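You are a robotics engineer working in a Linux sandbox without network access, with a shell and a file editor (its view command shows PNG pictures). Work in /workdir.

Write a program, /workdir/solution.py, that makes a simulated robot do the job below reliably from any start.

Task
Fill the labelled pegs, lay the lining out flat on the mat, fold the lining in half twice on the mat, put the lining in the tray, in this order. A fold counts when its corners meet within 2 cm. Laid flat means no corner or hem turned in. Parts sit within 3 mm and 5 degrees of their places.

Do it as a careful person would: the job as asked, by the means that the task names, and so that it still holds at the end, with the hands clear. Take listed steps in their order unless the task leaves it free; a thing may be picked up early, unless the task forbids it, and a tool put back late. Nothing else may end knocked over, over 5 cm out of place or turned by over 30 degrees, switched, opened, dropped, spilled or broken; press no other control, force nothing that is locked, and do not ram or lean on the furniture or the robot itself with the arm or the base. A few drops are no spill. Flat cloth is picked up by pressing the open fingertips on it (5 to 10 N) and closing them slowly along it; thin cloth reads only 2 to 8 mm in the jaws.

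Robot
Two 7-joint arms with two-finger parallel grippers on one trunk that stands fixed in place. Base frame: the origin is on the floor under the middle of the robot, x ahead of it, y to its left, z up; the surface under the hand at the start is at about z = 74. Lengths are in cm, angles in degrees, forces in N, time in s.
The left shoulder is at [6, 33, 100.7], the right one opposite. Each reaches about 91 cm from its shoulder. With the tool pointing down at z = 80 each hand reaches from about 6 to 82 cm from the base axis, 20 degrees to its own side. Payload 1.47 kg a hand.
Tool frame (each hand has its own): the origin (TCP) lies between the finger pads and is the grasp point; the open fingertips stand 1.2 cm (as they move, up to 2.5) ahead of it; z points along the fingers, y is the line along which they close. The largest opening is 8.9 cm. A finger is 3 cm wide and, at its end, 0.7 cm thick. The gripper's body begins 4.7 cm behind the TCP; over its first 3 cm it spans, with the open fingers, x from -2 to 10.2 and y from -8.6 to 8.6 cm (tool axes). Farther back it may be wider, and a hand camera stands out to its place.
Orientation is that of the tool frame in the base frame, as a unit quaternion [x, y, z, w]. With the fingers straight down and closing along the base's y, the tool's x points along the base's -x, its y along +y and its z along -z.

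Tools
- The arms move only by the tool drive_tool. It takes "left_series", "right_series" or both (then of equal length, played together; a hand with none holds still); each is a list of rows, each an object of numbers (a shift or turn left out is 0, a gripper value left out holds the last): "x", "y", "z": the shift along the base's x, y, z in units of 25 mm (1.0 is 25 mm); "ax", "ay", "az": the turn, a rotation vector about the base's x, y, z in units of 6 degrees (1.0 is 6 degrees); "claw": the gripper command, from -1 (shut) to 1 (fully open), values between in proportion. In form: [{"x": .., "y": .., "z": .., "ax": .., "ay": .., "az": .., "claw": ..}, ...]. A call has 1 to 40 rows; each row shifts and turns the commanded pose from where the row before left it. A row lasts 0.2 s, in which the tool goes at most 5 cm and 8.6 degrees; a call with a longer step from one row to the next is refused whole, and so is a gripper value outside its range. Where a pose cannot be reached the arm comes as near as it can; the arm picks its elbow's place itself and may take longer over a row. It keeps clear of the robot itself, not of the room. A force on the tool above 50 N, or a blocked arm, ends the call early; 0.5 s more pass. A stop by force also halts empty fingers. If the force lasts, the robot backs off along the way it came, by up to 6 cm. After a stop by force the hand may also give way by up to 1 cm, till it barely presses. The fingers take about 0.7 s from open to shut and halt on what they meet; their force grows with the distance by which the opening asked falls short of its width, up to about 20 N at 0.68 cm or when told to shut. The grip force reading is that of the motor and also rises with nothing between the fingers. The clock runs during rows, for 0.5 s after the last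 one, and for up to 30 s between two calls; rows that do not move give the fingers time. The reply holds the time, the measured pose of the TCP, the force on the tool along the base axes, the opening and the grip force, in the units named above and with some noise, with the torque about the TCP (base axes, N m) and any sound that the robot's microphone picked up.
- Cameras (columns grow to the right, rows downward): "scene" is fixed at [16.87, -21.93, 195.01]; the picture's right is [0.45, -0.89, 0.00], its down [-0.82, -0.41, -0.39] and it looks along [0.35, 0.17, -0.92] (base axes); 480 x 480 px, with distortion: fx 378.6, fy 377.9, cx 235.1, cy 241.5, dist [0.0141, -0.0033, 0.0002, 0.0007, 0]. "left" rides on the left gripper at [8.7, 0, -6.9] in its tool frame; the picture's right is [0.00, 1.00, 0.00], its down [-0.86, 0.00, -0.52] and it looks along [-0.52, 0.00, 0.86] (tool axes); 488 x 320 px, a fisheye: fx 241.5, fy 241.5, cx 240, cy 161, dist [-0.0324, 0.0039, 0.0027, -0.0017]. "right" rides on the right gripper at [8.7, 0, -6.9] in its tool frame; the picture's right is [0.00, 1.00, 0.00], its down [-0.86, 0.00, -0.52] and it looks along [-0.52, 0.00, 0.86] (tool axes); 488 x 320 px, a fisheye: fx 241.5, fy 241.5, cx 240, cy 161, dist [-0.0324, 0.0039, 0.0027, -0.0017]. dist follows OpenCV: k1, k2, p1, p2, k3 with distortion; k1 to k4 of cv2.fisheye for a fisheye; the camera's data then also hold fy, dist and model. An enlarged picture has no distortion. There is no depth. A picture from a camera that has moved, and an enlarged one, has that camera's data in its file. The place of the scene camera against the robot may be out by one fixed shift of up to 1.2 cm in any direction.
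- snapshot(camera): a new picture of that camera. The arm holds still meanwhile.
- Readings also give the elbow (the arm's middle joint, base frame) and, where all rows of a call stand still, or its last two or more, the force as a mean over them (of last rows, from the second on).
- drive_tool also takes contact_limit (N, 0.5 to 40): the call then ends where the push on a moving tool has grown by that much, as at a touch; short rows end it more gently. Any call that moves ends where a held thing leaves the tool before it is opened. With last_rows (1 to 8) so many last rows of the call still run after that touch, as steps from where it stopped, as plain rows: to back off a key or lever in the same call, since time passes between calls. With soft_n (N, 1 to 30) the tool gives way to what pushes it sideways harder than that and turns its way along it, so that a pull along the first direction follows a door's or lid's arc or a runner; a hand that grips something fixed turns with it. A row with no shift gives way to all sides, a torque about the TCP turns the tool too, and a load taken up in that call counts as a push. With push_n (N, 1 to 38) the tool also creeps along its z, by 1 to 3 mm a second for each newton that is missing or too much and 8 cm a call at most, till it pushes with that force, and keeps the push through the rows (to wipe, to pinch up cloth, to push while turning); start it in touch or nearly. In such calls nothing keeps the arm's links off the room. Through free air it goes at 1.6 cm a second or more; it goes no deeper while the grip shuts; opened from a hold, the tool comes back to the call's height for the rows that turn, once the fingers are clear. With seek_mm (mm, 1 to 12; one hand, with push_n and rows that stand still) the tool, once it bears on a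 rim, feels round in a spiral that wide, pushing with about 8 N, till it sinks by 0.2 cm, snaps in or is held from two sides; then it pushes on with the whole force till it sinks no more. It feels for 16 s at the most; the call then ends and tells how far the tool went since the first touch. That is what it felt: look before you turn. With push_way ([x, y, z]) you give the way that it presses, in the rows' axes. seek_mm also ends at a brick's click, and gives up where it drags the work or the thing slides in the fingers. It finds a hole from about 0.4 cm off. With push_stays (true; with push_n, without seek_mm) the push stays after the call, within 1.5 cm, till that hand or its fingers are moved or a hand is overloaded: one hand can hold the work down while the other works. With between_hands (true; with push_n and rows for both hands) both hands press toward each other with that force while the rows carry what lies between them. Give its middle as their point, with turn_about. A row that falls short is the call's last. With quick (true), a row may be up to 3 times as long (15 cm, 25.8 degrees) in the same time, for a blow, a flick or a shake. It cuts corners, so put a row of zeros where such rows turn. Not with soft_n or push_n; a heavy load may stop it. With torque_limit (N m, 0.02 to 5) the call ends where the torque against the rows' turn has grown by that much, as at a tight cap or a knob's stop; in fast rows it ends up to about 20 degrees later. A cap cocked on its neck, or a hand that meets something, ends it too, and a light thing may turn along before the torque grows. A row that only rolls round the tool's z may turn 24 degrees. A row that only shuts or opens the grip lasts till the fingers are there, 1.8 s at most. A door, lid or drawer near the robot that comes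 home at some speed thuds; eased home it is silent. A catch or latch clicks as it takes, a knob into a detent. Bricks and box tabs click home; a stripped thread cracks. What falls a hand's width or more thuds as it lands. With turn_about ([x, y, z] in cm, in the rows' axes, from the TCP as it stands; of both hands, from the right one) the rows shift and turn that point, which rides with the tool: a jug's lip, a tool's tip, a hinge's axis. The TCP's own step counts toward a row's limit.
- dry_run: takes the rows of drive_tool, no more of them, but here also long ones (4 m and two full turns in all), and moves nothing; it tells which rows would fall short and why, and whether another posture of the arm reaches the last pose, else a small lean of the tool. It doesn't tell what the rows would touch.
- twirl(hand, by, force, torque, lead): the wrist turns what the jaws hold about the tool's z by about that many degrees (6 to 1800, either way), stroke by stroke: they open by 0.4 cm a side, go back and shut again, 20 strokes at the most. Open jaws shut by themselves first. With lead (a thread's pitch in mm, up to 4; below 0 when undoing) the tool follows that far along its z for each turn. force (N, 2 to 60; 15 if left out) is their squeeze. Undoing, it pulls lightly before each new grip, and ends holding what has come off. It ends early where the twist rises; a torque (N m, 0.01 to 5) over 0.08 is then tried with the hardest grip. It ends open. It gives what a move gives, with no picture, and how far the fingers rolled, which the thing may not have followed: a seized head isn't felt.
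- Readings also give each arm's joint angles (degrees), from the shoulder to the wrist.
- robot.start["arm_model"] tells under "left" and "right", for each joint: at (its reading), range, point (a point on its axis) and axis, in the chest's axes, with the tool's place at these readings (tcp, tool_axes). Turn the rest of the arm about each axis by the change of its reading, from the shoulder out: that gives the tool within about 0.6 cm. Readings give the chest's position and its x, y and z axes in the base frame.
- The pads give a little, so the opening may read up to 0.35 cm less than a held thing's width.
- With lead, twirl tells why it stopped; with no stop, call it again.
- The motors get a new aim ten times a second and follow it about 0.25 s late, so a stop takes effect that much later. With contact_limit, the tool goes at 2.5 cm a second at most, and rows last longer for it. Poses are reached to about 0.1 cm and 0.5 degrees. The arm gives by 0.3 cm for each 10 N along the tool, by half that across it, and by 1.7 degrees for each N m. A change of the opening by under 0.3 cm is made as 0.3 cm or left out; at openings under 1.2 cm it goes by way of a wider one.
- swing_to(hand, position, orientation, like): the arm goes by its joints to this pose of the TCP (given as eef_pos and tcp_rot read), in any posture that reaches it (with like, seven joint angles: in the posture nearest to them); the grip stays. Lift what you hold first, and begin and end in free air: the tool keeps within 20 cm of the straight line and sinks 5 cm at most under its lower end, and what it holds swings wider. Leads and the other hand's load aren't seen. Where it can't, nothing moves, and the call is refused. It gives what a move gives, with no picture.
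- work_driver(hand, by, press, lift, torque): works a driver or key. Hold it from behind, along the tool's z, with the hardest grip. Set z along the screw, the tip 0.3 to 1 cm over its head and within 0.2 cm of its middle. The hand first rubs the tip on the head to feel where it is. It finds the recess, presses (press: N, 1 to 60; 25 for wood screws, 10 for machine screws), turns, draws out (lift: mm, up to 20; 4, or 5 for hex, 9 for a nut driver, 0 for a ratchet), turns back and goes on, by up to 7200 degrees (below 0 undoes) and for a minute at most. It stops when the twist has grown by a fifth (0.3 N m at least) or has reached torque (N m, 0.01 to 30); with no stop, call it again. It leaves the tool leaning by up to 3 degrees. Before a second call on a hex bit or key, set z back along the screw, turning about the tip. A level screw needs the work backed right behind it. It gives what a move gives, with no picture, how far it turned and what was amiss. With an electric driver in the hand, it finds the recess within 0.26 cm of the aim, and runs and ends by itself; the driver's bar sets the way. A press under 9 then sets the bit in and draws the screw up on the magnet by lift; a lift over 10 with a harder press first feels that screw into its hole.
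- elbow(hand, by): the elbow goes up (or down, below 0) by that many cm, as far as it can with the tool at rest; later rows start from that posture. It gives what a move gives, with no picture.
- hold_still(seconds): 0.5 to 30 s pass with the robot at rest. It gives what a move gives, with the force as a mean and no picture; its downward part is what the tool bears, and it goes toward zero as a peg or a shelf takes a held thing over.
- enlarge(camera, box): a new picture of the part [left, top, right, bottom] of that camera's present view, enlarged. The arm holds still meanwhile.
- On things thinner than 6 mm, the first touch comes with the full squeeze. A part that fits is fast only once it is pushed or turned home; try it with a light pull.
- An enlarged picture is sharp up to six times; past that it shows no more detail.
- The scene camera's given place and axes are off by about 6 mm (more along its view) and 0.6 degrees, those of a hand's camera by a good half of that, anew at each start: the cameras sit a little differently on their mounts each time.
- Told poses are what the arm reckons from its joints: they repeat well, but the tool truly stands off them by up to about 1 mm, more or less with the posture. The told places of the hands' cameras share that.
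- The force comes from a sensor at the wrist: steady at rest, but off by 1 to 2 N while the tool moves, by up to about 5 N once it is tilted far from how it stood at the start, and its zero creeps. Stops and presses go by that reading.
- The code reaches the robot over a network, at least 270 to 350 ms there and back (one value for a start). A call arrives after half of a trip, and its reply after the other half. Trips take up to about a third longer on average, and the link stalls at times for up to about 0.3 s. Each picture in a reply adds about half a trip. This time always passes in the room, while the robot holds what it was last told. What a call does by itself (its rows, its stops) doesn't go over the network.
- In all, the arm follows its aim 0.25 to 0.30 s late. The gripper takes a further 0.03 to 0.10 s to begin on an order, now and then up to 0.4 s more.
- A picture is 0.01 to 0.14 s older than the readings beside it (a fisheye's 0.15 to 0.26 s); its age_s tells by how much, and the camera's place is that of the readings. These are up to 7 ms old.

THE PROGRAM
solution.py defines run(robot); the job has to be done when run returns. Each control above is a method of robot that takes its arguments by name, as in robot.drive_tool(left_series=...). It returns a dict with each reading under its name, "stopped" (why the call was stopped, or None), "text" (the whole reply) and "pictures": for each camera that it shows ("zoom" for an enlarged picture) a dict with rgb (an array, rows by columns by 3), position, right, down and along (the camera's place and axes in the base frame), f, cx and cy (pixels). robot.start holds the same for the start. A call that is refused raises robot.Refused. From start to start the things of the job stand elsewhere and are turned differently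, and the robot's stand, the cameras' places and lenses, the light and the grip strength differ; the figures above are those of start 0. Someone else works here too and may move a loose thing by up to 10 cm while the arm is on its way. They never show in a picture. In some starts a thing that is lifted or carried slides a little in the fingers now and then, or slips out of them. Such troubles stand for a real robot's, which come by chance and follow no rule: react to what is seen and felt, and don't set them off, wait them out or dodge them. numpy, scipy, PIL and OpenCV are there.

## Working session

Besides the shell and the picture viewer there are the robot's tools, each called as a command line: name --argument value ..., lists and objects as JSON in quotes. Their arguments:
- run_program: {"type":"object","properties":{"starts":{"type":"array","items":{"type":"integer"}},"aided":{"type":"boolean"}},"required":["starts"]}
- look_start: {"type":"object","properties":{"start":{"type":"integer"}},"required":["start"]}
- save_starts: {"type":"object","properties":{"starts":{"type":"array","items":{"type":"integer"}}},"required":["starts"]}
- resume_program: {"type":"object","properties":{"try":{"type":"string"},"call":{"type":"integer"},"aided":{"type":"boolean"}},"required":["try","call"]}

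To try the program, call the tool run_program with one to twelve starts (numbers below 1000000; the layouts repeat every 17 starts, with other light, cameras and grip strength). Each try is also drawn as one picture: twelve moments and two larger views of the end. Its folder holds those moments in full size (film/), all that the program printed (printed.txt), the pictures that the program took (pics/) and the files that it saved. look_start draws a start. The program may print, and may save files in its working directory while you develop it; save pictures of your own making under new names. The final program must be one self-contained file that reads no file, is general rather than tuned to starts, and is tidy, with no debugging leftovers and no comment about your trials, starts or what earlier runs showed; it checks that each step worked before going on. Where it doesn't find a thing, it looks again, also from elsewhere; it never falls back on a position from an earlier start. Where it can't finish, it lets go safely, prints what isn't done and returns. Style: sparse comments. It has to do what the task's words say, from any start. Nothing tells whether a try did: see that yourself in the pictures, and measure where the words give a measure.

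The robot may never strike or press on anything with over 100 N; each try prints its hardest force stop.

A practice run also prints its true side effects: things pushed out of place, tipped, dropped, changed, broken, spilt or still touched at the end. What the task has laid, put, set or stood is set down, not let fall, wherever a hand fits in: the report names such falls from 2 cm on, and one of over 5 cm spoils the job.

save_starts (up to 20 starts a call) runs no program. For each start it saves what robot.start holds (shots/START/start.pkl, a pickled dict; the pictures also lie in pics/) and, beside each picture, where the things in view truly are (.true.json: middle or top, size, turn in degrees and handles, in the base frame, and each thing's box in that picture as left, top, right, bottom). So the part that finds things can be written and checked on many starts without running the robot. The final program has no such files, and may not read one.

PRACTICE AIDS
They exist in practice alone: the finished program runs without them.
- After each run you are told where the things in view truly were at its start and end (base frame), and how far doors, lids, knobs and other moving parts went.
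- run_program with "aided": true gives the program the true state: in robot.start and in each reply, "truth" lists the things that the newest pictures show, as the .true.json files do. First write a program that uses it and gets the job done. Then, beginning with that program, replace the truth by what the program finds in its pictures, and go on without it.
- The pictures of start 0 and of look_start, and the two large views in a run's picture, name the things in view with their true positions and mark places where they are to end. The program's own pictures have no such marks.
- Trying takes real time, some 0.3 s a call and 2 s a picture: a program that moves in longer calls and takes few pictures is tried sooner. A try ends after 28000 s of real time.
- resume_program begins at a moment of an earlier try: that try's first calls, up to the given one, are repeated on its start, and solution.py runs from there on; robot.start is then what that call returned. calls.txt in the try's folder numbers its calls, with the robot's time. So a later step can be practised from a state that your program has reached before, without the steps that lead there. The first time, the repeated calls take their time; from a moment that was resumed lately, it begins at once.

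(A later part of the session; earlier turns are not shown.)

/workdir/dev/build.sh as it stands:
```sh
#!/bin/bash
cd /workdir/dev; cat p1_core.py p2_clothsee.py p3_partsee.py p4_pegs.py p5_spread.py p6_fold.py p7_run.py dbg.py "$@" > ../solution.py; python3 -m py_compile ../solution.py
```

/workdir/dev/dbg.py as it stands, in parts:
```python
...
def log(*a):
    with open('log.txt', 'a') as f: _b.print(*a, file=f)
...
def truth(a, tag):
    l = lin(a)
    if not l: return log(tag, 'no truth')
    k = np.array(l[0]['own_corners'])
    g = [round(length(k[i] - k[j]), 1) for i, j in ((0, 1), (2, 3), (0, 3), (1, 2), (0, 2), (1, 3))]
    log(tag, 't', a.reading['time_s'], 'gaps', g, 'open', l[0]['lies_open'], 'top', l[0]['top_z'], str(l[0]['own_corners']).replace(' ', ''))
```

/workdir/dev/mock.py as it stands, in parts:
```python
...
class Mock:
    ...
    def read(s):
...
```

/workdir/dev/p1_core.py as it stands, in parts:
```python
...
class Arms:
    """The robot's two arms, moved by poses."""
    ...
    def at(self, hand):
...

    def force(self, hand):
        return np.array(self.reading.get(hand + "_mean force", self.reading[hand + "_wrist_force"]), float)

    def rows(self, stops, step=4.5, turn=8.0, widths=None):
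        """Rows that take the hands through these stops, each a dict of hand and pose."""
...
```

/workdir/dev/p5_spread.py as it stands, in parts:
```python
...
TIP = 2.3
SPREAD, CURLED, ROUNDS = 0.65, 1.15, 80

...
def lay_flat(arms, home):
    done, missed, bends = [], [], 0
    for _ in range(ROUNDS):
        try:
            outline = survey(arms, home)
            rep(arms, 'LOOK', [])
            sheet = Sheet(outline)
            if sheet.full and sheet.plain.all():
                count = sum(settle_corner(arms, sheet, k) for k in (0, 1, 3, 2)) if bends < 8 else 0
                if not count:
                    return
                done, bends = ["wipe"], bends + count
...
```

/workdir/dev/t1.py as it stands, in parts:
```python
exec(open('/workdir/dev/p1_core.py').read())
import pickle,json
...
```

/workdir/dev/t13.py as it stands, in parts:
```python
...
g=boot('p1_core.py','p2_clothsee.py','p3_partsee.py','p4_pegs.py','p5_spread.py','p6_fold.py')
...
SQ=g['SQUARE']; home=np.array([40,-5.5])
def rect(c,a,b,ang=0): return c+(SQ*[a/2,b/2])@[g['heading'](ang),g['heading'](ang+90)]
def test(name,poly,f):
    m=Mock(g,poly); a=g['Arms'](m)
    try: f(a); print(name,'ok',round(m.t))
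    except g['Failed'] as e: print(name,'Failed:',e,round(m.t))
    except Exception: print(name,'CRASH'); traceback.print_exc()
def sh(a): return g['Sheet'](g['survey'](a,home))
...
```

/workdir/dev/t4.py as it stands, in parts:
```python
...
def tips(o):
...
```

```bash
cd /workdir; cat dev/p3_partsee.py dev/p4_pegs.py
```

```text
# ---------------------------------------------------------------- seeing the parts, the pegs and the board

DECK, PEG_TOP, PEG_RING = TABLE + 2.8, TABLE + 5.0, 1.3
FAR_LIMIT = 58.5
PARTS = {"black": dict(name="roll of webbing", radius=2.8, height=2.5, core=0.875),
         "teal": dict(name="roll of binding", radius=2.6, height=2.0, core=0.875),
         "red": dict(name="spool of thread", radius=1.7, height=5.0, core=1.7)}


class Plan:
    """A picture redrawn as seen from straight above, on one level, with its colours sorted."""

    def __init__(self, picture, middle, half, z, cell=0.1, light=135):
        self.picture, self.z, self.cell = picture, z, cell
        ticks = np.arange(-half, half + cell / 2, cell)
        self.grid = np.stack(np.meshgrid(middle[0] + ticks, middle[1] + ticks, indexing="ij"), -1)
        image = self.sample(self.grid)
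        hue, sat, val = hsv_of(image)
        self.masks = dict(white=image.min(-1) > light,
                          red=((hue > 330) | (hue < 10)) & (sat > 0.42) & (val > 0.15),
                          teal=(hue > 170) & (hue < 205) & (sat > 0.42),
                          black=(sat < 0.3) & (val > 0.02) & (val < 0.4),
                          green=(hue > 120) & (hue < 175) & (sat > 0.18),
                          blue=(hue > 208) & (hue < 250) & (sat > 0.28),
                          wood=(hue > 12) & (hue < 42) & (sat > 0.18) & (sat < 0.56) & (val > 0.36))
        self.near = self.grid[..., 0] < FAR_LIMIT

    def sample(self, points):
        spots = project(self.picture, np.dstack([points, np.full(points.shape[:2], self.z)])).astype(np.float32)
        return cv2.remap(self.picture["image"], spots[..., 0], spots[..., 1], cv2.INTER_LINEAR)

    def share(self, colour, inner, outer):
        """For each place, how much of a ring round it has this colour."""
        ticks = np.arange(-round(outer / self.cell), round(outer / self.cell) + 1) * self.cell
        radius = np.hypot(*np.meshgrid(ticks, ticks))
        ring = ((radius >= inner) & (radius <= outer)).astype(np.float32)
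        return cv2.filter2D(self.masks[colour].astype(np.float32), -1, ring / ring.sum(),
                            borderType=cv2.BORDER_CONSTANT)

    def best(self, score, least):
        score = score * self.near
        return self.grid[np.unravel_index(score.argmax(), score.shape)] if score.max() > least else None

    def circle(self, middle, radius):
        """The middle of the bright circle's outer edge, found from a guess."""
        ways = heading(np.arange(0, 360, 6)).T
        for span in (0.4, 0.25):
            radii = radius + np.linspace(-span, span, 41)
            light = self.sample(middle + ways[:, None] * radii[None, :, None]).min(-1)
            fall = -ndimage.gaussian_filter1d(light, 2.5, axis=1, order=1)
            clear = fall.max(1) > 0.5 * np.percentile(fall.max(1), 75)
            edge = (middle + ways * radii[fall.argmax(1), None])[clear]
            if len(edge) < 12:
                break
            fit = optimize.least_squares(lambda c: np.linalg.norm(edge - c[:2], axis=1) - c[2], [*middle, radius],
                                         loss="cauchy", f_scale=0.03).x
            middle, radius = fit[:2], fit[2]
        return middle

    def blobs(self, colour, least):
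        """The points of each patch of this colour that covers so many square cm, the largest first."""
        mask = ndimage.binary_opening(self.masks[colour] & self.near, iterations=max(1, round(0.3 / self.cell)))
        labels, _ = ndimage.label(mask)
        counts = np.bincount(labels[mask], minlength=2)
        return [self.grid[labels == k] for k in np.argsort(-counts) if counts[k] * self.cell ** 2 > least]


def box_round(points):
    """Middle, direction of the long side, and the two sides of the smallest box round these points."""
    middle, sides, angle = cv2.minAreaRect(points.astype(np.float32))
    return np.array(middle), angle + (90.0 if sides[0] < sides[1] else 0.0), max(sides), min(sides)


def find_top(picture, colour, near, half, top, light=135):
    """The middle of an upright part's top face, which is taken to be at this height."""
    plan = Plan(picture, near, half + 3, top, light=light)
    score = 1 - plan.share("white", 0, 0.3)
    if colour == "red":
        score *= plan.share("white", 0.75, 1.45) * (1 - plan.share("white", 2.1, 2.7))
    else:
        score *= np.minimum(plan.share("white", 0.55, 0.85) * 1.6, 1) * plan.share(colour, 1.2, 2.1)
    middle = plan.best(score, 0.7 if colour == "red" else 0.4)
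    return None if middle is None else plan.circle(middle, PARTS[colour]["core"])


def find_part(picture, colour, near, half, floor):
    """A part's place and, for a spool on its side, the direction of its axis."""
    middle = find_top(picture, colour, near, half, floor + PARTS[colour]["height"])
    if middle is not None:
        return dict(xy=middle, axis=None)
    thread = Plan(picture, near, half + 3, floor + 2.1).blobs("red", 8) if colour == "red" else []
    return dict(xy=thread[0].mean(0), axis=box_round(thread[0])[1]) if thread else None


def find_peg(picture, colour, near, half):
    """The foot of the empty peg on the disc of this colour."""
    plan = Plan(picture, near, half + 2.5, DECK)
    score = plan.share(colour, 0.5, 1.0) * plan.share("blue", 1.5, 2.3) ** 2
    middle = plan.best(score, 0.25)
    return None if middle is None else plan.circle(middle, PEG_RING)


def under(picture):
    return on_level(picture, np.array([243.0, 110.0]), TABLE)[:2]


class Tray:
    """The tray and its empty pegs in one picture. Its own x runs from its middle towards the pegs."""

    def __init__(self, picture):
        patches = Plan(picture, under(picture), 32, DECK, 0.2).blobs("blue", 10)
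        boxes = [box_round(np.vstack(patches[:count + 1])) for count in range(len(patches))]
        boxes = [box for box in boxes if abs(box[2] - 30) < 2.5 and abs(box[3] - 25) < 2.5]
        if not boxes:
            raise Failed("the tray is not in view")
        self.middle, yaw = boxes[0][:2]
        self.yaw = wrap(yaw, 180)
        self.axes = np.array([heading(self.yaw), heading(self.yaw + 90)])
        self.well = self.place(-3.8, 0)
        self.pegs = {}
        for colour, size in PARTS.items():
            xy = find_top(picture, colour, self.place(11.3, 0), 10, DECK + size["height"])
            if xy is None or min(length(xy - self.place(11.3, y)) for y in (-8.25, 0, 8.25)) > 0.9:
                self.pegs[colour] = find_peg(picture, colour, self.place(11.3, 0), 10)

    def place(self, x, y):
        return self.middle + np.array([x, y]) @ self.axes

    def level(self, points):
        """The height of what lies under these points."""
        x, y = np.moveaxis((points - self.middle) @ self.axes.T, -1, 0)
        return np.where((abs(x) < 15.2) & (abs(y) < 12.7) & ((abs(x + 3.8) > 10.4) | (abs(y) > 11.8)), DECK, TABLE + 0.6)


# ---------------------------------------------------------------- filling the pegs

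REST = {"left": pose([39, 28], 100, 10, [-16, 0]), "right": pose([46, -38], 102, -12, [-16, 0])}
PART_VIEWS = [("left", REST["left"]), ("right", pose([44, -10], 102, 0, [-16, 0])), ("right", REST["right"]),
              ("left", pose([52, 38], 104, 15, [-8, 0]))]
TRAY_VIEWS = [REST["right"], pose([50, -28], 106, -5, [-16, 0]), pose([48, -48], 106, -25, [-14, 5])]
POSTURE = [0, -5, 0, 115, 0, 90, -145]
SIGHT = 9.5
PEG_YAW = -40.0


def untwist(arms):
    """Swing each free arm back to its plain posture if its elbow or wrist has wandered."""
    for hand in HANDS:
        joints = arms.reading[hand + "_joint angles"]
        if hand not in arms.holding and max(abs(joints[2]), abs(joints[4])) > 50:
            goal = REST[hand] + [0, 0, 4, 25 * SIDE[hand], 0, 0]
            arms.go({hand: goal, **parked(arms, [hand])})
            log('UNTWIST', hand, joints, arms.reading[hand + "_joint angles"])
            try:
                arms.call("swing_to", hand=hand, position=goal[:3].tolist(), like=POSTURE,
                          orientation=Rotation.from_matrix(axes_of(goal)).as_quat().tolist())
            except Failed as e:
                log('  ', e)
                arms.call("elbow", hand=hand, by=40)
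            log('  now', arms.reading[hand + "_joint angles"], arms.at(hand), arms.reading['time_s'])


def parked(arms, busy):
    return {hand: REST[hand] for hand in HANDS if hand not in busy and hand not in arms.holding}


def look_from(arms, hand, view):
    untwist(arms)
    arms.go({hand: view, OTHER[hand]: REST[OTHER[hand]]}, widths={hand: FULL_OPEN})
    return arms.snap(hand)


def find_tray(arms):
    for view in TRAY_VIEWS:
        try:
            return Tray(look_from(arms, "right", view))
        except Failed:
            continue
    raise Failed("the tray is not in view")


def locate(arms, colour):
    """The part of this colour, and the others that the same picture shows."""
    for hand, view in PART_VIEWS:
        picture = look_from(arms, hand, view)
        parts = {each: find_part(picture, each, under(picture), 24, TABLE + 0.6) for each in PARTS}
        if parts[colour]:
            return parts.pop(colour), {each: part for each, part in parts.items() if part}
    raise Failed(f"the {PARTS[colour]['name']} is not in view")


def grasps(arms, hand, colour, part, others, tray):
    """The poses in which this hand can take the part with its fingers clear of the tray, the best first."""
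    xy, size = part["xy"], PARTS[colour]
    floor = float(tray.level(xy))
    if part["axis"] is None:
        z = floor + max(2.6, size["height"] - 1.6)
        poses = [pose(xy, z, middle_yaw(hand, xy) + turn) for turn in range(-165, 166, 5)]
    else:
        poses = [pose(xy, floor + 2.4, yaw, 15 * heading(yaw)) for yaw in yaw_choices(hand, xy, part["axis"])]

    def is_clear(p, margin=0.0):
        prints = np.array([(x * (1.5 + margin), side * (size["radius"] + y)) for x in (-1, 0, 1)
                           for y in (0.5, 1.3, 2.1 + margin) for side in (-1, 1)])
        return tray.level(xy + prints @ [heading(p[3]), heading(p[3] + 90)]).max() < max(p[2] - 2.3, floor + 0.1)

    def is_untried(p):
        return all(length(xy - q[:2]) > 2 or abs(wrap(p[3] - q[3], 180)) > 22 for q in arms.blocked)

    def cost(p):
        camera, jaws = xy - 10 * heading(p[3]), (size["radius"] + 4) * heading(p[3] + 90)
        room = min([gap_to_line(other["xy"], xy - jaws, xy + jaws) - 4.5 for other in others.values()] + [1.5])
        room += sum(is_clear(p, margin) for margin in (0.3, 0.6, 0.9, 1.2))
        return -room + 0.2 * max(0, 20 - length(camera - SHOULDER[hand][:2])) + abs(p[3] - arms.at(hand)[3]) / 200

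    return sorted((p for p in poses if reaches(hand, p) and is_clear(p) and is_untried(p)), key=cost)


def set_down(arms, hand, z):
    arms.move(hand, np.r_[arms.at(hand)[:2], z, arms.at(hand)[3:]], step=0.4, contact_limit=3)


def holds(arms, hand, colour):
    return abs(arms.width(hand) - 2 * PARTS[colour]["radius"]) < 0.7


def carry(arms, hand, colour, *poses):
    if arms.move(hand, *poses, step=3)["stopped"] or not holds(arms, hand, colour):
        raise Failed(f"the {PARTS[colour]['name']} slipped out")


def take(arms, hand, colour, grasp, rise):
    """Go down over the part with the jaws a little wider than it, grip it and lift it."""
    arms.move(hand, raised(grasp, 3.5))
    if arms.move(hand, grasp, step=0.5, contact_limit=4)["stopped"]:
        arms.lift([hand], 0.5)
    if arms.at(hand)[2] > grasp[2] + 1.3:
        arms.blocked.append(grasp)
        raise Failed("something is under the fingers")
    arms.grip({hand: 2 * PARTS[colour]["radius"] - 1.2}, 4)
    arms.grip({hand: 0})
    carry(arms, hand, colour, raised(grasp, rise))


def slide_clear(arms, xy, tray):
    """Draw a part away from the tray's walls with the fingertips on top of it."""
    way = unit(tray.well - xy) * (1 if max(abs(tray.axes @ (xy - tray.middle)) - [15, 12.5]) < 0 else -1)
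    arms.go({"right": pose(xy, TABLE + 10, PEG_YAW), "left": REST["left"]}, widths={"right": 0})
    set_down(arms, "right", TABLE + 3.5)
    arms.play({"right": [{"x": way[0] / 4, "y": way[1] / 4}] * 8}, push_n=2)
    arms.lift(["right"], 8)


def stand_on_mat(arms, colour, tray):
    """Bring the part to a free spot that the right hand reaches, stand it there and return that spot."""
    part, others = locate(arms, colour)
    size = PARTS[colour]
    spot = np.array([41.0, max(-6.0, tray.middle[1] + 27)])
    hand = "left" if part["xy"][1] > spot[1] - 10 else "right"
    for _ in range(4):
        choices = grasps(arms, hand, colour, part, others, tray)
        if not choices:
            arms.blocked.clear()
            if length(part["xy"] - tray.middle) < 24:
                log('SLIDE CLEAR')
                slide_clear(arms, part["xy"], tray)
        for grasp in choices[::max(1, len(choices) // 6)][:3]:
            arms.go({hand: raised(grasp, 9), OTHER[hand]: REST[OTHER[hand]]}, widths={hand: 2 * size["radius"] + 2.6})
            if arms.is_at(hand, raised(grasp, 9)):
                break
        else:
            raise Failed(f"the {size['name']} is out of reach")
        before, part = part, find_part(arms.snap(hand), colour, part["xy"], 11, float(tray.level(part["xy"])))
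        if part is None:
            raise Failed(f"the {size['name']} has gone")
        lying = part["axis"] is not None
        if length(part["xy"] - before["xy"]) < 1.5 and lying == (before["axis"] is not None):
            break
    grasp[:2] = part["xy"]
    log('part', colour, part, grasp)
    standing = [other["xy"] for each, other in others.items() if each == "red" and other["axis"] is None]
    take(arms, hand, colour, grasp, 6.5 if any(gap_to_line(xy, part["xy"], spot) < 9 for xy in standing) else 4.2)
    rep(arms, 'taken', [hand])
    z = arms.at(hand)[2]
    if lying:
        yaw = middle_yaw(hand, spot) + 90 * SIDE[hand]
        carry(arms, hand, colour, pose(spot, z, yaw, 15 * heading(yaw)), pose(spot, TABLE + 5, yaw, -75 * heading(yaw)))
    else:
        yaw = min(yaw_choices(hand, spot, grasp[3], 30, 160), key=lambda y: abs(y - grasp[3]))
        carry(arms, hand, colour, pose(spot, z, yaw), pose(spot, grasp[2] + 1, yaw))
    rep(arms, 'carried', [hand]); log(arms.at(hand), arms.reading[hand + '_joint angles'])
    set_down(arms, hand, TABLE + 1.8)
    rep(arms, 'set', [hand])
    arms.grip({hand: 2 * size["radius"] + 2.6}, 2)
    arms.lift([hand], 9)
    if lying:
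        arms.move(hand, pose(spot, 92, yaw))
    return spot


def sight(arms, xy, z, find):
    """Bring the right hand straight over what `find` shows; the same view each time cancels the camera's errors."""
    for _ in range(3):
        arms.go({"right": pose(xy, z + SIGHT, PEG_YAW), "left": REST["left"]})
        picture = arms.snap("right")
        before, xy = xy, find(picture, xy)
        if xy is None:
            break
        if length(xy - before) < 1.2:
            return xy, picture
    raise Failed("it is not where it was seen")


def put_on_peg(arms, colour, spot, tray):
    size = PARTS[colour]
    top = TABLE + size["height"]
    if tray.pegs[colour] is None:
        raise Failed(f"the peg for the {size['name']} is hidden")
    xy, _ = sight(arms, spot, top, lambda picture, near: find_top(picture, colour, near, 11, top))
    grasp = pose(xy, max(TABLE + 2.6, top - 1), PEG_YAW)
    arms.grip({"right": 2 * size["radius"] + 2.6})
    take(arms, "right", colour, grasp, 4.2)
    rep(arms, 'regrip', ['right'])
    carry(arms, "right", colour, pose(tray.place(0, 0), grasp[2] + 4.2, PEG_YAW),
          pose(tray.pegs[colour] + 5 * unit(tray.middle - tray.pegs[colour]), DECK + SIGHT, PEG_YAW))
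    peg, picture = sight(arms, tray.pegs[colour], DECK, lambda picture, near: find_peg(picture, colour, near, 11))
    here, across = arms.at("right"), heading(PEG_YAW + 90)
    held = find_top(picture, colour, here[:2], 0.5, here[2] + top - grasp[2], 80) if colour != "red" else None
    if held is not None:
        arms.squint = (held - here[:2]) @ across
    log('squint', held is not None, round(arms.squint * 10, 1))
    seat = pose(peg - arms.squint * across, grasp[2] + DECK - TABLE, PEG_YAW)
    carry(arms, "right", colour, raised(seat, PEG_TOP - DECK + 1.2))
    set_down(arms, "right", seat[2] - 1)
    log('over seat', round(arms.at('right')[2] - seat[2], 2), arms.force('right'))
    for options in (dict(push_n=8), dict(push_n=6, seek_mm=5)):
        if arms.at("right")[2] > seat[2] + (1.4 if "seek_mm" in options else 0.2):
            arms.play({"right": [{}] * 8}, **options)
            log(options, 'over seat', round(arms.at('right')[2] - seat[2], 2), arms.force('right'))
    if arms.at("right")[2] > seat[2] + 1.4:
        carry(arms, "right", colour, raised(arms.at("right"), 1.5), pose(tray.middle, seat[2] + 3, PEG_YAW),
              pose(spot, grasp[2] + 4.2, PEG_YAW))
        raise Failed(f"the {size['name']} does not go on its peg")
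    arms.grip({"right": 2 * size["radius"] + 1.6}, 2)
    arms.lift(["right"], 7)


def let_go(arms):
    """Set down whatever the hands hold, open them and raise them."""
    for hand in HANDS:
        if arms.reading[hand + "_finger_force"] > 5 and arms.width(hand) > 1.5:
            set_down(arms, hand, TABLE + 1.8)
        arms.grip({hand: min(FULL_OPEN, arms.width(hand) + 2.5)})
        arms.lift([hand], max(0.0, 88 - arms.at(hand)[2]))


def fill_pegs(arms):
    tries = dict.fromkeys(PARTS, 10)
    while True:
        tray = find_tray(arms)
        colour = next((colour for colour in tray.pegs if tries[colour]), None)
        if colour is None:
            break
        tries[colour] -= 1
        try:
            put_on_peg(arms, colour, stand_on_mat(arms, colour, tray), tray)
        except Failed as trouble:
            log('TROUBLE', trouble)
            let_go(arms)
    if tray.pegs:
        raise Failed("not on the pegs: " + ", ".join(PARTS[colour]["name"] for colour in tray.pegs))
    return tray
```

```bash
cd /workdir; cat dev/p6_fold.py dev/p7_run.py; cat dev/t13.py; cat dev/e49.py; cat dev/steps.py
```

```text
# ---------------------------------------------------------------- folding the lining

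LANE, RIM, OVERHANG, BITE = 45.0, 2.0, 2.6, 2.0
WITHIN_REACH = -14.0
ASIDE = pose([38, -62], 104, -60)


def find_edge(arms, home):
    """The y of the table's left edge, which lies a rim's width beyond the mat."""
    found = []
    for turned in (False, True):
        picture = look_down(arms, "left", np.array([LANE, home[1] + 49]), 100, turned)
        plan = Plan(picture, picture["position"][:2], 16, TABLE, 0.1)
        green = ndimage.binary_opening(plan.masks["green"], iterations=3)
        found.append(np.median(np.where(green, plan.grid[..., 1], -np.inf).max(1)[100:220]))
    log('edge', found)
    return np.mean(found) + RIM


def both_views(arms, hand, xy, z):
    """The outline in two opposite views, whose mean cancels the camera's errors."""
    untwist(arms)
    return [see(arms, hand, xy, z, turned) for turned in (False, True)]


def corners_in(views):
    return np.mean([outline.points[outline.outermost()] for outline in views], axis=0)


def measure(arms, hand, xy, z=112):
    return corners_in(both_views(arms, hand, xy, z))


def fold_first(arms, home):
    """Pinch a crest along the middle, let both halves hang and draw them up over the table's edge."""
    corners = measure(arms, "right", home)
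    log('flat', str(corners).replace('\n', ''), sides_of(corners)); truth(arms, 'FLAT')
    right, left = corners[:2].mean(0), corners[2:].mean(0)
    way = unit(left - right)
    arms.holding = dict.fromkeys(HANDS, 0)
    pinch(arms, {"left": pose(left - 3 * way, TOUCH, bearing(way) + 180),
                 "right": pose(right + 3 * way, TOUCH, bearing(way) - 180)})
    gap, free = length(arms.at("left")[:2] - arms.at("right")[:2]), TABLE + 0.7 + SHORT / 2

    def stop(x, z, lean=0.0):
        return {hand: pose(home + [x, SIDE[hand] * gap / 2], z, 90 + 180 * SIDE[hand], [-lean, 0]) for hand in HANDS}

    off_table = BRINK - 2.4 - home[0]
    bear(arms, {hand: raised(arms.at(hand), 8) for hand in HANDS}, stop(-12.5, free + 2), step=2.5)
    bear(arms, stop(off_table, free + 2, 15), step=1.5)
    bear(arms, stop(off_table, free - 3.5, 15), step=1.5)
    rep(arms, 'over edge')
    bear(arms, stop(-12, free - 5, 15), stop(-0.5, free - 7, 18), stop(7, TABLE + 6, 35), stop(9.5, TABLE + 3.9, 35), step=2)
    arms.grip(dict.fromkeys(HANDS, 3))
    arms.holding.clear()
    arms.go(stop(12, TABLE + 8, 35), stop(9.5, TABLE + 14), step=2)
    truth(arms, 'FOLD1')


def slide(arms, *stops):
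    """Press on the folded lining with the open left hand and slide it through these places and yaws."""
    drag(arms, *({"left": pose(xy, TOUCH, yaw)} for xy, yaw in stops), width=7, push=5)


def long_way(corners):
    return unit(corners[2:].mean(0) - corners[:2].mean(0))


def roll_flat(arms, end, way):
    """Draw a fold that stands too thick back from the table's edge and roll it flat; return its new place."""
    slide(arms, (end - 9 * way, 180), (end - 16 * way, 180))
    slide(arms, (end - 8 * way, 270), (end - 11 * way, 270))
    truth(arms, 'ROLLED')
    return end - 10 * way


def take_end(arms, corners, edge, size, layers, offset=0.0):
    """Slide the folded lining until its left end overhangs the table's edge and take that end by its faces.

    Returns a function that gives the hand's stop for a run towards the other end, a height and a lean.
    """
    def stop(run, z, lean, aside=0.0):
        return {"left": tips_at(end - (BITE + run) * way + (offset + aside) * left_of(way), TABLE + z, way, lean)}

    end, way = corners[2:].mean(0), long_way(corners)
    for _ in range(5):
        start = end - (OVERHANG + 6.5) * way
        slide(arms, (start, bearing(way) + 90), ([LANE, min(start[1] + 6, edge - 6.5)], 180), ([LANE, edge - 6.5], 180))
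        corners = measure(arms, "left", [LANE, edge + OVERHANG - size + 4], 106)
        way = long_way(corners)
        end = corners[:2].mean(0) + size * way
        log('piece', str(corners).replace('\n', ''), sides_of(corners), 'end', end); truth(arms, 'SLIDE')
        if abs(end[1] - edge - OVERHANG) > 0.7 or abs(bearing(way) - 90) > 4:
            continue
        arms.go(stop(-5, 10, -30), stop(-5, 0, -75), widths={"left": 4.4})
        arms.go(stop(-2.5, -0.4, -75), stop(0, -0.1, -75), step=0.6, contact_limit=4)
        arms.grip({"left": 0}, 4)
        rep(arms, 'faces', ['left'])
        thickness = arms.width("left")
        if 0.1 * layers < thickness < 1:
            arms.holding = {"left": 0}
            return stop
        arms.grip({"left": 4.4})
        arms.go(stop(-5, 0, -75), stop(-5, 10, -30))
        if thickness >= 1:
            end = roll_flat(arms, end, way)
    raise Failed("the end of the folded lining cannot be taken")


def check_piece(views, size, loose=()):
    """Layers that do not meet make the folded lining wider or longer, or blunt at its loose corners."""
    corners = corners_in(views)
    excess = sides_of(corners) - [SHORT / 2, size, SHORT / 2, size]
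    blunt = [np.mean([outline.corner(outline.outermost()[k], 2.6, 7)["blunt"] for outline in views]) for k in loose]
    log('CHECK', excess, np.round(blunt, 2).tolist(), [round(np.mean([o.corner(o.outermost()[k], 2.6, 7)["blunt"] for o in views]), 2) for k in range(4)])
    if abs(excess).max() > 2.8 or max(blunt, default=0) > 0.85:
        raise Failed("the corners of the folded lining do not meet")
    return corners


def check_strip(views):
    """Where the two halves do not lie on each other, the strip's width is not half the lining's."""
    widths = np.mean([outline.spans(0) * LONG / outline.spans(1).mean() for outline in views], axis=0)
    log('WIDTHS', np.round(widths, 2).tolist())
    if abs(widths - SHORT / 2 - 0.15).max() > 0.65:
        raise Failed("the first fold is not in the middle")
    return check_piece(views, LONG, [0, 3])


def fold_second(arms, home, edge):
    """Carry the strip's left end over onto its right end, held nearer to the loose corners, which would droop."""
    stop = take_end(arms, check_strip(both_views(arms, "left", home + [0, 6], 108)), edge, LONG, 2, 1.8)
    half = LONG / 2 - BITE + 0.1
    bear(arms, stop(1, 4, -55), stop(half / 2, half / 2 + 1.5, -25), stop(half, half - 0.5, 0), step=2)
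    rep(arms, 'upright', ['left'])
    bear(arms, stop(1.5 * half, half / 2 + 1.5, 25), stop(2 * half - 1.8, 4.5, 42, 0.15), step=2)
    bear(arms, stop(2 * half, 1.5, 45, 0.15), step=1)
    rep(arms, 'down', ['left'])
    arms.grip({"left": 1.6})
    arms.holding.clear()
    arms.go(stop(2 * half + 3.5, 3.5, 45, 0.15), stop(2 * half + 3.5, 12, 20), step=1.5)
    truth(arms, 'FOLD2')


# ---------------------------------------------------------------- putting the lining in the tray

def push_tray(arms, goal):
    """Push the tray sideways to this place with the open right hand."""
    for _ in range(7):
        tray = find_tray(arms)
        log('tray at', tray.middle, round(tray.yaw, 1), 'goal', goal, [(t['middle'], t.get('turn')) for t in arms.reading.get('truth', []) if t['name'] == 'tray' and 'middle' in t])
        if abs(tray.middle[1] - goal[1]) < 1.5:
            return tray
        side = np.sign(goal[1] - tray.middle[1])
        start, end, clear = (pose(middle + [2.7, -side * (14 + gap)], TABLE + 2.2, -180 - 90 * side)
                             for middle, gap in ((tray.middle, 2.5), (goal, 0), (goal, 1.5)))
        arms.move("right", raised(start, 14), raised(start, 4), width=FULL_OPEN)
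        arms.move("right", start, step=0.5, contact_limit=4)
        if arms.is_at("right", start):
            arms.move("right", end, clear, step=0.5, contact_limit=30)
        rep(arms, 'pushed', ['right'])
        arms.lift(["right"], 14)
    raise Failed("the tray does not slide")


def lay_in_well(arms, at_edge, tray):
    """Let the lining hang by its second fold, draw its loose end over the tray's wall and lay it in the well."""
    def stop(y, z, lean):
        return {"left": tips_at(tray.place(-3.9, y), TABLE + z, tray.axes[1], lean)}

    free = LONG / 2 - BITE
    bear(arms, at_edge(1, 4, -55), at_edge(5, 13, -25), {**at_edge(13, free + 3, 0), "right": ASIDE}, step=2)
    rep(arms, 'hung', ['left'])
    bear(arms, stop(20, free + 7, 0), stop(-17.5, free + 7, -25), stop(-17.5, free + 1.4, -20), step=2.5)
    rep(arms, 'outside', ['left'])
    bear(arms, stop(-9, free + 0.6, -20), stop(-5, free - 1.6, -20), stop(0, free - 6, -22), step=1.5)
    rep(arms, 'trailing', ['left'])
    bear(arms, stop(5.3, 6, -35), stop(8.2, 2, -35), step=1.2)
    rep(arms, 'laid', ['left'])
    arms.grip({"left": 2})
    arms.holding.clear()
    arms.go(stop(9.9, 5.5, -35), stop(11, 14, -10), step=1.5)
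    truth(arms, 'LAID')


def put_in_tray(arms, home, edge, place):
    """Bring the tray within the left hand's reach, lay the lining in it and push it back to its place."""
    corners = check_piece(both_views(arms, "left", [LANE, edge - 27], 100), LONG / 2, [0])
    try:
        tray = push_tray(arms, np.array([place[0] - 1.5, WITHIN_REACH]))
        lay_in_well(arms, take_end(arms, corners, edge, LONG / 2, 4), tray)
    finally:
        put_down(arms, home)
        tray = push_tray(arms, place)
    views = both_views(arms, "right", tray.well, 100)
    truth(arms, 'TRAY'); log('in well', str((corners_in(views) - tray.well) @ tray.axes.T).replace('\n', ''))
    if (abs((check_piece(views, LONG / 2) - tray.well) @ tray.axes.T) > [11.2, 12.5]).any():
        raise Failed("the lining is not in the tray")


# ---------------------------------------------------------------- the job

def stow_lining(arms, home, place, to_do):
    """Lay the lining flat, fold it twice and put it in the tray; where a step fails, begin anew."""
    steps = list(to_do)
    for tries_left in reversed(range(5)):
        to_do[:] = steps
        lay_flat(arms, home)
        to_do.pop(0)
        try:
            edge = find_edge(arms, home)
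            fold_first(arms, home)
            fold_second(arms, home, edge)
            to_do.pop(0)
            put_in_tray(arms, home, edge, place)
            to_do.pop(0)
            return
        except Failed as trouble:
            log('ANEW', trouble)
            if not tries_left:
                raise
            put_down(arms, home)


def run(robot):
    arms = Arms(robot)
    to_do = ["fill the pegs", "lay the lining flat", "fold it twice", "put it in the tray"]
    try:
        place = fill_pegs(arms).middle
        home = np.array([40.0, place[1] + 36.5])
        to_do.pop(0)
        board, rim = find_board(arms), home[1] + 51.5
        try:
            move_board(arms, (np.array([min(board[0][0], 29.5), max(board[0][1], home[1] + 30)]), 90), rim)
            log('CLOTH', arms.reading['time_s'])
            stow_lining(arms, home, place, to_do)
        finally:
            put_down(arms, home)
            to_do.append("put the board back")
            move_board(arms, board, rim)
            to_do.pop()
        if find_tray(arms).pegs:
            to_do.append("fill the pegs")
    except Failed as trouble:
        log('FAILED', trouble)
        print("Stopped:", trouble)
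        let_go(arms)
    arms.go(REST)
    if to_do:
        print("Not done:", "; ".join(to_do))
import sys; sys.path.insert(0,'/workdir/dev')
from mock import *
g=boot('p1_core.py','p2_clothsee.py','p3_partsee.py','p4_pegs.py','p5_spread.py','p6_fold.py')
g.update(log=lambda *a: print('    ',*a) if '-v' in sys.argv else None, rep=lambda a,tag='',hands=None: print('   ',tag,[(a.at(h).round(1).tolist(), round(g['spare_reach'](h,a.at(h)),1)) for h in (hands or [])]) if '-v' in sys.argv else None, truth=lambda *a:None, short=lambda c:'')
SQ=g['SQUARE']; home=np.array([40,-5.5])
def rect(c,a,b,ang=0): return c+(SQ*[a/2,b/2])@[g['heading'](ang),g['heading'](ang+90)]
def test(name,poly,f):
    m=Mock(g,poly); a=g['Arms'](m)
    try: f(a); print(name,'ok',round(m.t))
    except g['Failed'] as e: print(name,'Failed:',e,round(m.t))
    except Exception: print(name,'CRASH'); traceback.print_exc()
def sh(a): return g['Sheet'](g['survey'](a,home))
test('widen',rect(home,36,26),lambda a:g['widen'](a,home,sh(a)))
q=rect(np.array([45,46+2.6-9.9]),16.2,19.8)
test('push',q,lambda a:g['push_tray'](a,np.array([40,-14])))
def f(a):
    t=g['find_tray'](a); t.middle=np.array([40,-14.])
    g['lay_in_well'](a,g['take_end'](a,q,46,19.8,4),t)
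test('lay',q,f)
test('roll',q,lambda a:g['roll_flat'](a,np.array([45,48.6]),np.array([0,1.])))
test('tray',q,lambda a:g['put_in_tray'](a,home,46,np.array([41.5,-42])))
test('fold2',rect(np.array([45,46+2.6-19.8]),16.2,39.6),lambda a:g['fold_second'](a,home,46))
def bend_back(arms, sheet, k, spot, inward, reach=13, low=0.4):
    hand = HANDS[k < 2]
    yaw = yaw_across(hand, spot, inward, sheet.outline.middle)
    way = unit(inward - unit(SQUARE[k] @ sheet.outline.axes) * 0.6)
    def stop(run, z, lean=0): return {hand: pose(spot + run * way, TOUCH + z, yaw, lean * inward)}
    land(arms, stop(0, 0), 4.2)
    arms.go(stop(0, 0.2), step=0.5)
    arms.grip({hand: 0}, 4)
    rep(arms, 'gripped', [hand])
    arms.go(stop(0.15 * reach, 0.35 * reach), stop(0.5 * reach, 0.5 * reach), stop(0.85 * reach, 0.35 * reach), stop(reach, low + 1), step=1.5)
    arms.go(stop(reach, low), step=0.5)
    rep(arms, 'over', [hand])
    arms.go(stop(0.85 * reach, 0.35 * reach), stop(0.5 * reach, 0.5 * reach), stop(1, 3.5, 10), step=1.5)
    rep(arms, 'back', [hand])
    arms.grip({hand: 3})
    lift_off(arms, [hand])
    rep(arms, 'free', [hand])
def trial(robot, k, plan, home=np.array([40, -5.5])):
    arms = Arms(robot)
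    sheet = Sheet(survey(arms, home))
    hand, sides = HANDS[k < 2], -SQUARE[k][:, None] * sheet.outline.axes
    def true():
        K = np.array(lin(arms)[0]['own_corners']); j = np.linalg.norm(K[:, :2] - sheet.tips[k], axis=1).argmin()
        return K[j] - [0, 0, 74.1]
    for item in plan + [None]:
        meet, H = inspect_corner(arms, hand, sheet.tips[k], sides)
        print(round(arms.reading['time_s']), true(), 'meet', meet, H[0, :5], H[1, :5], '->', item)
        if item is None or true()[2] < 0.5: break
        a, along, inset = item
        inward = sides[1 - a] if a < 2 else unit(sides.sum(0))
        bend_back(arms, sheet, k, meet + inset * inward + (along * sides[a] if a < 2 else 0), inward)
    Sheet(survey(arms, home))
def run(robot):
    trial(robot, 0, [(1, 1.5, 1.8), (1, 1.5, 1.8)])
import sys,re
# steps.py run start... : one line per look
for s in sys.argv[2:]:
    t=open(f'/workdir/runs/{sys.argv[1]}_start{s}/log.txt').read()
    t=t[t.find('CLOTH'):] if 'CLOTH' in t else t
    print('==',s)
    for blk in t.split('[LOOK]')[1:]:
        L=blk.split('\n'); tm=L[0].split()[0]; op=L[0].split()[-1]
        m=re.search(r"share (\S+) lack (\[.*?\]) skew (\S+) hem (\S+) (spread)? ?(\[.*\])",blk)
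        st=re.search(r'STEP (\S+)',blk); tr=re.findall(r'(?:TROUBLE|FAILED) (.*)',blk)
        gaps=re.findall(r'gap (\d+\.\d)\n',blk); ex=[x[:60] for x in re.findall(r'!! \S+ (.*)',blk) if 'blocked' in x or 'force' in x or 'left the' in x]
        d=f"{m[1][:4]} {re.sub(' +',' ',m[2])} k{m[3]} h{m[4]} "+re.sub(r"[\[\]',]|/0\.\d+","",m[6]) if m and float(m[1])>0.66 else (m[1][:4] if m else '')
        print(tm[1:-2],op,d,'>',st[1] if st else 'FLAT',*gaps,*[x.replace('the lining ','') for x in tr],*ex)
    for l in re.findall(r'^(?:FLAT|FOLD1|FOLD2|TURNED|TRAY) .*',t,re.M): print('  ',l[:l.find('[[')])
```

```bash
cd /workdir; cat > dev/t19.py <<'EOF'
exec(open('/workdir/dev/t13.py').read().split("test('widen'")[0])
def f(a):
    s=sh(a)
    for k in range(4):
        sides=-SQ[k][:,None]*s.outline.axes
        hand='right' if k<2 else 'left'
        m,H=g['inspect_corner'](a,hand,s.tips[k],sides); print(m,H[:,:5].round(1).tolist())
        for b in (0,1):
            g['bend_back'](a,hand,m,sides[b],sides[1-b]); print('  ',a.at('left')[:4].round(),a.at('right')[:4].round())
        g['brush'](a,s,k)
        print(g['settle_corner'](a,s,k))
test('settle',rect(home,32.4,39.6),f)
test('flat',rect(home,32.4,39.6),lambda a:g['lay_flat'](a,home))
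EOF
python3 dev/t19.py 2>&1 | tail -50
cat > dev/e50.py <<'EOF'
def run(robot):
    arms = Arms(robot)
    try:
        lay_flat(arms, np.array([40, -5.5]))
        truth(arms, 'FLAT')
    except Exception:
        import traceback; log(traceback.format_exc())
_survey = survey
def survey(arms, home, first=[]):
    first.append(arms.reading['time_s'])
    if first[-1] - first[0] > 200: raise RuntimeError('late')
    return _survey(arms, home)
EOF
dev/build.sh e50.py
```

```text
[ 23.72 -25.32] [[-0.0, 0.0, 0.0, 0.0, -0.0], [0.0, 0.0, 0.0, 0.0, -0.0]]
   [ 39.  28. 100.  10.] [  26.  -23.   86. -180.]
   [ 39.  28. 100.  10.] [ 26. -24.  86. -90.]
0
[ 56.24 -25.31] [[0.0, 0.0, 0.0, 0.0, 0.0], [0.0, -0.0, -0.0, -0.0, 0.0]]
   [ 39.  28. 100.  10.] [ 54. -23.  86.   0.]
   [ 39.  28. 100.  10.] [ 53. -24.  86. -90.]
0
[56.24 14.31] [[-0.0, -0.0, 0.0, 0.0, 0.0], [0.0, 0.0, 0.0, -0.0, 0.1]]
   [54. 12. 86.  0.] [ 46. -38. 102. -12.]
   [53. 13. 86. 90.] [ 46. -38. 102. -12.]
0
[23.73 14.32] [[0.0, 0.0, 0.0, 0.0, 0.0], [0.1, 0.0, 0.0, 0.0, -0.0]]
   [ 26.  12.  86. 180.] [ 46. -38. 102. -12.]
   [26. 13. 86. 90.] [ 46. -38. 102. -12.]
0
settle ok 303
   J7 right -187 [ 46. -38. 102.] -1
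   J7 right -187 [ 46. -38. 102.] -1
   J7 right -187 [ 46. -38. 102.] -1
   J7 right -187 [ 46. -38. 102.] -1
   J7 right -187 [ 46. -38. 102.] -1
   J7 right -187 [ 46. -38. 102.] -1
   J7 right -187 [ 46. -38. 102.] -1
   J7 right -187 [ 46. -38. 102.] -1
   J7 right -187 [ 46. -38. 102.] -1
flat ok 38
```

resume_program --try "077_start104" --call 263 --aided true

```text
start 104: the program ran to its end; ended at 784 s after 54 calls; force stops 0; side effects: none; picture: runs/080_start104/film.png
truly, at the start (base frame, cm): spool of red thread middle [24.6, 10.0, 75.6], turned 156.0 degrees; roll of teal binding middle [26.1, 38.2, 75.6], turned -152.0 degrees; roll of black webbing middle [26.6, 25.4, 76.0], turned -176.0 degrees; lining middle [59.5, 25.7, 76.0], its own corners [[56.2, 33.2, 74.1], [50.1, 19.8, 75.5], [70.0, 24.1, 74.1], [59.2, 37.8, 74.1]], 28% lying open; mat top [54.5, -8.0, 74.0], turned -90.0 degrees; tray top [37.7, -42.0, 74.5], turned -90.0 degrees; leaflet middle [71.2, -19.8, 87.3], turned -86.0 degrees; trimmings board middle [30.1, 26.4, 74.4], turned -91.0 degrees; tray middle [41.5, -42.0, 76.5], turned -90.0 degrees
truly, at the end (base frame, cm): spool of red thread middle [52.9, -33.8, 79.3], turned -3.0 degrees; roll of teal binding middle [52.8, -41.9, 77.8], turned -154.0 degrees; roll of black webbing middle [52.9, -50.2, 78.0], turned -175.0 degrees; lining middle [40.3, -5.7, 74.1], its own corners [[56.9, -24.8, 74.6], [56.1, 14.1, 74.1], [23.8, 13.5, 74.6], [24.9, -25.7, 74.3]], 100% lying open; mat top [54.5, -8.0, 74.0], turned -90.0 degrees; tray top [37.7, -42.0, 74.5], turned -90.0 degrees; tray middle [41.5, -42.0, 76.5], turned -90.0 degrees; trimmings board middle [29.4, 36.0, 74.4], turned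 -90.0 degrees; leaflet middle [71.2, -19.8, 87.3], turned -86.0 degrees
```

```bash
cd /workdir; cut -c1-260 runs/080_start104/log.txt | tail -40
```

```text
[LOOK] t652.5 r3  [[57.3,-24.4,74.6],[56.1,14.1,74.1],[23.8,13.6,74.6],[26.5,-25.1,76.3]] 1.0
  share 1.0 lack [0.8 0.7 0.  0.1] skew -1.5 hem 0.3 spread ['+0.2/102/0.07', '+0.3/86/0.03', '+0.6/87/0.03', '+0.1/93/0.04'] 1
[CLOSE] t663.2 r10  [[57.3,-24.4,74.6],[56.1,14.1,74.1],[23.8,13.6,74.6],[26.5,-25.1,76.3]] 1.0
  close 0 [ 24.2 -25.9] 0 heights 5.95 [4.2 1.  0.2 0.1] [1.8 1.6 1.3 1. ]
[gripped] t676.9 r21 r[ 26.  -24.4  76.8 -88.4] F[ 0.4 -0.   0.1] w0.2/4.6 [[56.9,-24.8,74.6],[56.1,14.1,74.1],[23.8,13.6,74.6],[26.0,-25.4,75.6]] 1.0
   !! 685.9 right hand out of reach, approached as far as the arm can: row 13 (row 13: the arm would meet the robot's body; short by 0.3 cm and 1.0 degrees)
[CLOSE] t696.5 r42  [[56.9,-24.8,74.6],[56.1,14.1,74.1],[23.8,13.5,74.6],[24.9,-25.7,74.3]] 1.0
  close 0 [ 24.1 -25.8] 1 heights 0.02 [-0.1 -0.   0.2  0.2] [0.1 0.  0.  0.1]
UNTWIST right [72.0, -45.4, -51.1, 145.5, -24.6, 82.7, -138.7] [84.6, -14.1, -81.7, 100.6, -12.9, 97.9, -137.7]
  now [8.1, -1.0, -14.1, 101.0, -1.9, 96.0, -149.1] [ 46.  -38.  106.  -36.9 -16.1   0. ] 703.0
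[CLOSE] t711.4 r51  [[56.9,-24.8,74.6],[56.1,14.1,74.1],[23.8,13.5,74.6],[24.9,-25.7,74.3]] 1.0
  close 1 [ 57.3 -24.9] 0 heights -0.04 [ 0.1 -0.1 -0.1 -0.1] [-0.1 -0.3 -0.4 -0.4]
[CLOSE] t726.5 r60  [[56.9,-24.8,74.6],[56.1,14.1,74.1],[23.8,13.5,74.6],[24.9,-25.7,74.3]] 1.0
  close 3 [23.1 14. ] 0 heights 0.6 [ 0.3  0.3  0.1 -0.1] [ 0.3  0.  -0.1  0.1]
[CLOSE] t734.5 r65  [[56.9,-24.8,74.6],[56.1,14.1,74.1],[23.8,13.5,74.6],[24.9,-25.7,74.3]] 1.0
  close 2 [56.3 14.2] 0 heights -0.1 [-0.3 -0.2 -0.2 -0.1] [0.2 0.2 0.1 0. ]
[LOOK] t740.4 r69  [[56.9,-24.8,74.6],[56.1,14.1,74.1],[23.8,13.5,74.6],[24.9,-25.7,74.3]] 1.0
  share 0.985 lack [ 0.4  0.6 -0.3  0.4] skew -0.1 hem 0.4 spread ['+0.3/89/0.04', '+0.2/88/0.04', '+0.5/88/0.03', '+0.1/93/0.04'] 1
[CLOSE] t750.9 r75  [[56.9,-24.8,74.6],[56.1,14.1,74.1],[23.8,13.5,74.6],[24.9,-25.7,74.3]] 1.0
  close 0 [ 24.2 -25.8] 0 heights 0.0 [-0.   0.   0.3  0.2] [ 0. -0.  0.  0.]
[CLOSE] t759.2 r80  [[56.9,-24.8,74.6],[56.1,14.1,74.1],[23.8,13.5,74.6],[24.9,-25.7,74.3]] 1.0
  close 1 [ 57.3 -24.9] 0 heights 0.06 [ 0.1 -0.1 -0.2  0. ] [-0.  -0.2 -0.3 -0.3]
[CLOSE] t774.7 r88  [[56.9,-24.8,74.6],[56.1,14.1,74.1],[23.8,13.5,74.6],[24.9,-25.7,74.3]] 1.0
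  close 3 [23.2 14. ] 0 heights 0.57 [ 0.3  0.2  0.  -0.1] [ 0.3  0.1 -0.1  0.1]
[CLOSE] t782.9 r93  [[56.9,-24.8,74.6],[56.1,14.1,74.1],[23.8,13.5,74.6],[24.9,-25.7,74.3]] 1.0
  close 2 [56.4 14.1] 0 heights -0.09 [-0.3 -0.2 -0.2 -0.2] [0.2 0.3 0.2 0. ]
FLAT t 782.9 gaps [38.9, 39.2, 32.0, 32.3, 50.6, 50.6] open 1.0 top 74.7 [[56.9,-24.8,74.6],[56.1,14.1,74.1],[23.8,13.5,74.6],[24.9,-25.7,74.3]]
```

```bash
cd /workdir; cat > dev/strip.py <<'EOF'
"""Build the final program from the parts, without the logging statements."""
import ast, re, sys
src = ''.join(open(f'/workdir/dev/{n}.py').read() for n in
              'p1_core p2_clothsee p3_partsee p4_pegs p5_spread p6_fold p7_run'.split())
def is_log(s):
    if isinstance(s, ast.Expr) and isinstance(s.value, ast.Call) and getattr(s.value.func, 'id', '') in ('log', 'rep', 'truth'):
        return True
    return isinstance(s, (ast.For, ast.If)) and not s.orelse and all(map(is_log, s.body))
tree = ast.parse(src)
drop, keep = set(), set()
def walk(body):
    for s in body:
        if is_log(s):
            drop.update(range(s.lineno, s.end_lineno + 1))
            continue
        keep.add(s.lineno)
        for f in ('body', 'orelse', 'finalbody'):
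            if isinstance(getattr(s, f, None), list): walk(getattr(s, f))
        for h in getattr(s, 'handlers', []): walk(h.body)
walk(tree.body)
assert not drop & keep, drop & keep
lines = [l for k, l in enumerate(src.split('\n'), 1) if k not in drop]
tree = ast.parse('\n'.join(lines))
for h in ast.walk(tree):
    if isinstance(h, ast.ExceptHandler) and h.name and not any(isinstance(n, ast.Name) and n.id == h.name for s in h.body for n in ast.walk(s)):
        lines[h.lineno - 1] = re.sub(r' as \w+:', ':', lines[h.lineno - 1])
out = '\n'.join(lines).rstrip('\n') + '\n'
tree = ast.parse(out)
names = [n.id for n in ast.walk(tree) if isinstance(n, ast.Name) and isinstance(n.ctx, ast.Load)] + [n.attr for n in ast.walk(tree) if isinstance(n, ast.Attribute) and isinstance(n.ctx, ast.Load)]
for n in ast.walk(tree):
    if isinstance(n, (ast.FunctionDef, ast.ClassDef)):
        if n.name not in names and n.name not in ('run', '__init__'): print('unused def', n.name)
    if isinstance(n, ast.FunctionDef):
        loads = {m.id for m in ast.walk(n) if isinstance(m, ast.Name) and isinstance(m.ctx, ast.Load)}
        stores = {m.id for m in ast.walk(n) if isinstance(m, ast.Name) and isinstance(m.ctx, ast.Store)} | {a.arg for a in n.args.args}
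        if stores - loads - {'_'}: print('unused in', n.name, stores - loads - {'_'})
    if isinstance(n, ast.Attribute) and isinstance(n.ctx, ast.Store) and n.attr not in names: print('unused attr', n.attr)
for s in tree.body:
    if isinstance(s, ast.Assign):
        for m in ast.walk(s):
            if isinstance(m, ast.Name) and isinstance(m.ctx, ast.Store) and m.id not in names: print('unused const', m.id)
import builtins
defined = {n.id for n in ast.walk(tree) if isinstance(n, ast.Name) and isinstance(n.ctx, ast.Store)} | {n.name for n in ast.walk(tree) if isinstance(n, (ast.FunctionDef, ast.ClassDef, ast.ExceptHandler))} | {a.arg for a in ast.walk(tree) if isinstance(a, ast.arg)} | {(a.asname or a.name) for a in ast.walk(tree) if isinstance(a, ast.alias)} | set(dir(builtins))
print('undefined', {n.id for n in ast.walk(tree) if isinstance(n, ast.Name)} - defined)
print('long lines', [(k, len(l)) for k, l in enumerate(out.split('\n'), 1) if len(l) > 124])
open(sys.argv[1], 'w').write(out); print(len(out.split('\n')), 'lines')
EOF
python3 dev/strip.py dev/final.py; grep -n '"meet"\|meet=\|\.picture\b\|\.mask\b' dev/final.py
```

```text
unused def force
undefined set()
long lines [(1035, 129), (1303, 125)]
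1481 lines
277:        self.picture = picture
278:        self.mask = lining_mask(picture["image"])
279:        if not self.mask.any():
281:        fine = cv2.resize(cv2.GaussianBlur(self.mask.astype(np.float32), (0, 0), 0.6), None, fx=3, fy=3) > 0.5
297:        spots = project(self.picture, np.c_[points, np.full(len(points), TABLE + 0.2)])
298:        return np.clip(np.round(spots), 0, np.array(self.mask.shape[::-1]) - 1).astype(int)
328:        return dict(tip=meet if length(meet - tip) < 0.6 else tip, meet=meet, inward=unit(u + v), sides=(u, v),
362:        self.picture, self.z, self.cell = picture, z, cell
377:        spots = project(self.picture, np.dstack([points, np.full(points.shape[:2], self.z)])).astype(np.float32)
378:        return cv2.remap(self.picture["image"], spots[..., 0], spots[..., 1], cv2.INTER_LINEAR)
```

```bash
cd /workdir; python3 - <<'EOF'
import re
def sub(f, a, b):
    s = open(f).read(); assert s.count(a) == 1, (f, a, s.count(a)); open(f, 'w').write(s.replace(a, b))
sub('dev/p1_core.py', '''    def force(self, hand):
        return np.array(self.reading.get(hand + "_mean force", self.reading[hand + "_wrist_force"]), float)

''', '')
open('dev/dbg.py', 'a').write('''Arms.force = lambda self, hand: np.array(self.reading.get(hand + "_mean force", self.reading[hand + "_wrist_force"]), float)
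''')
sub('dev/p2_clothsee.py', 'else tip, meet=meet, inward', 'else tip, inward')
sub('dev/p5_spread.py', 'SPREAD, CURLED, ROUNDS = 0.65, 1.15, 80', 'SPREAD, CURLED = 0.65, 1.15\nTIME_LIMIT = 3600')
sub('dev/p5_spread.py', '    for _ in range(ROUNDS):\n', '    while arms.reading["time_s"] < TIME_LIMIT:\n')
EOF
python3 dev/strip.py dev/final.py; awk 'length>120 {print FILENAME": "NR": "length}' dev/final.py; grep -n "#" dev/final.py | cut -c1-150
```

```text
undefined set()
long lines [(1033, 129), (1301, 125)]
1479 lines
dev/final.py: 477: 121
dev/final.py: 814: 123
dev/final.py: 1033: 129
dev/final.py: 1039: 122
dev/final.py: 1301: 125
100:        self.holding = {}  # for each hand on a corner, its yaw less the way in which that corner opens
101:        self.blocked = []  # grasps on the way to which the fingers met something
102:        self.squint = 0.0  # how far to the side the right camera sees what is between the fingers
180:# ---------------------------------------------------------------- pictures
234:# ---------------------------------------------------------------- seeing the lining
346:# ---------------------------------------------------------------- seeing the parts, the pegs and the board
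480:# ---------------------------------------------------------------- filling the pegs
707:# ---------------------------------------------------------------- handling the lining
880:# ---------------------------------------------------------------- laying the lining flat
1252:# ---------------------------------------------------------------- folding the lining
1384:# ---------------------------------------------------------------- putting the lining in the tray
1432:# ---------------------------------------------------------------- the job
```

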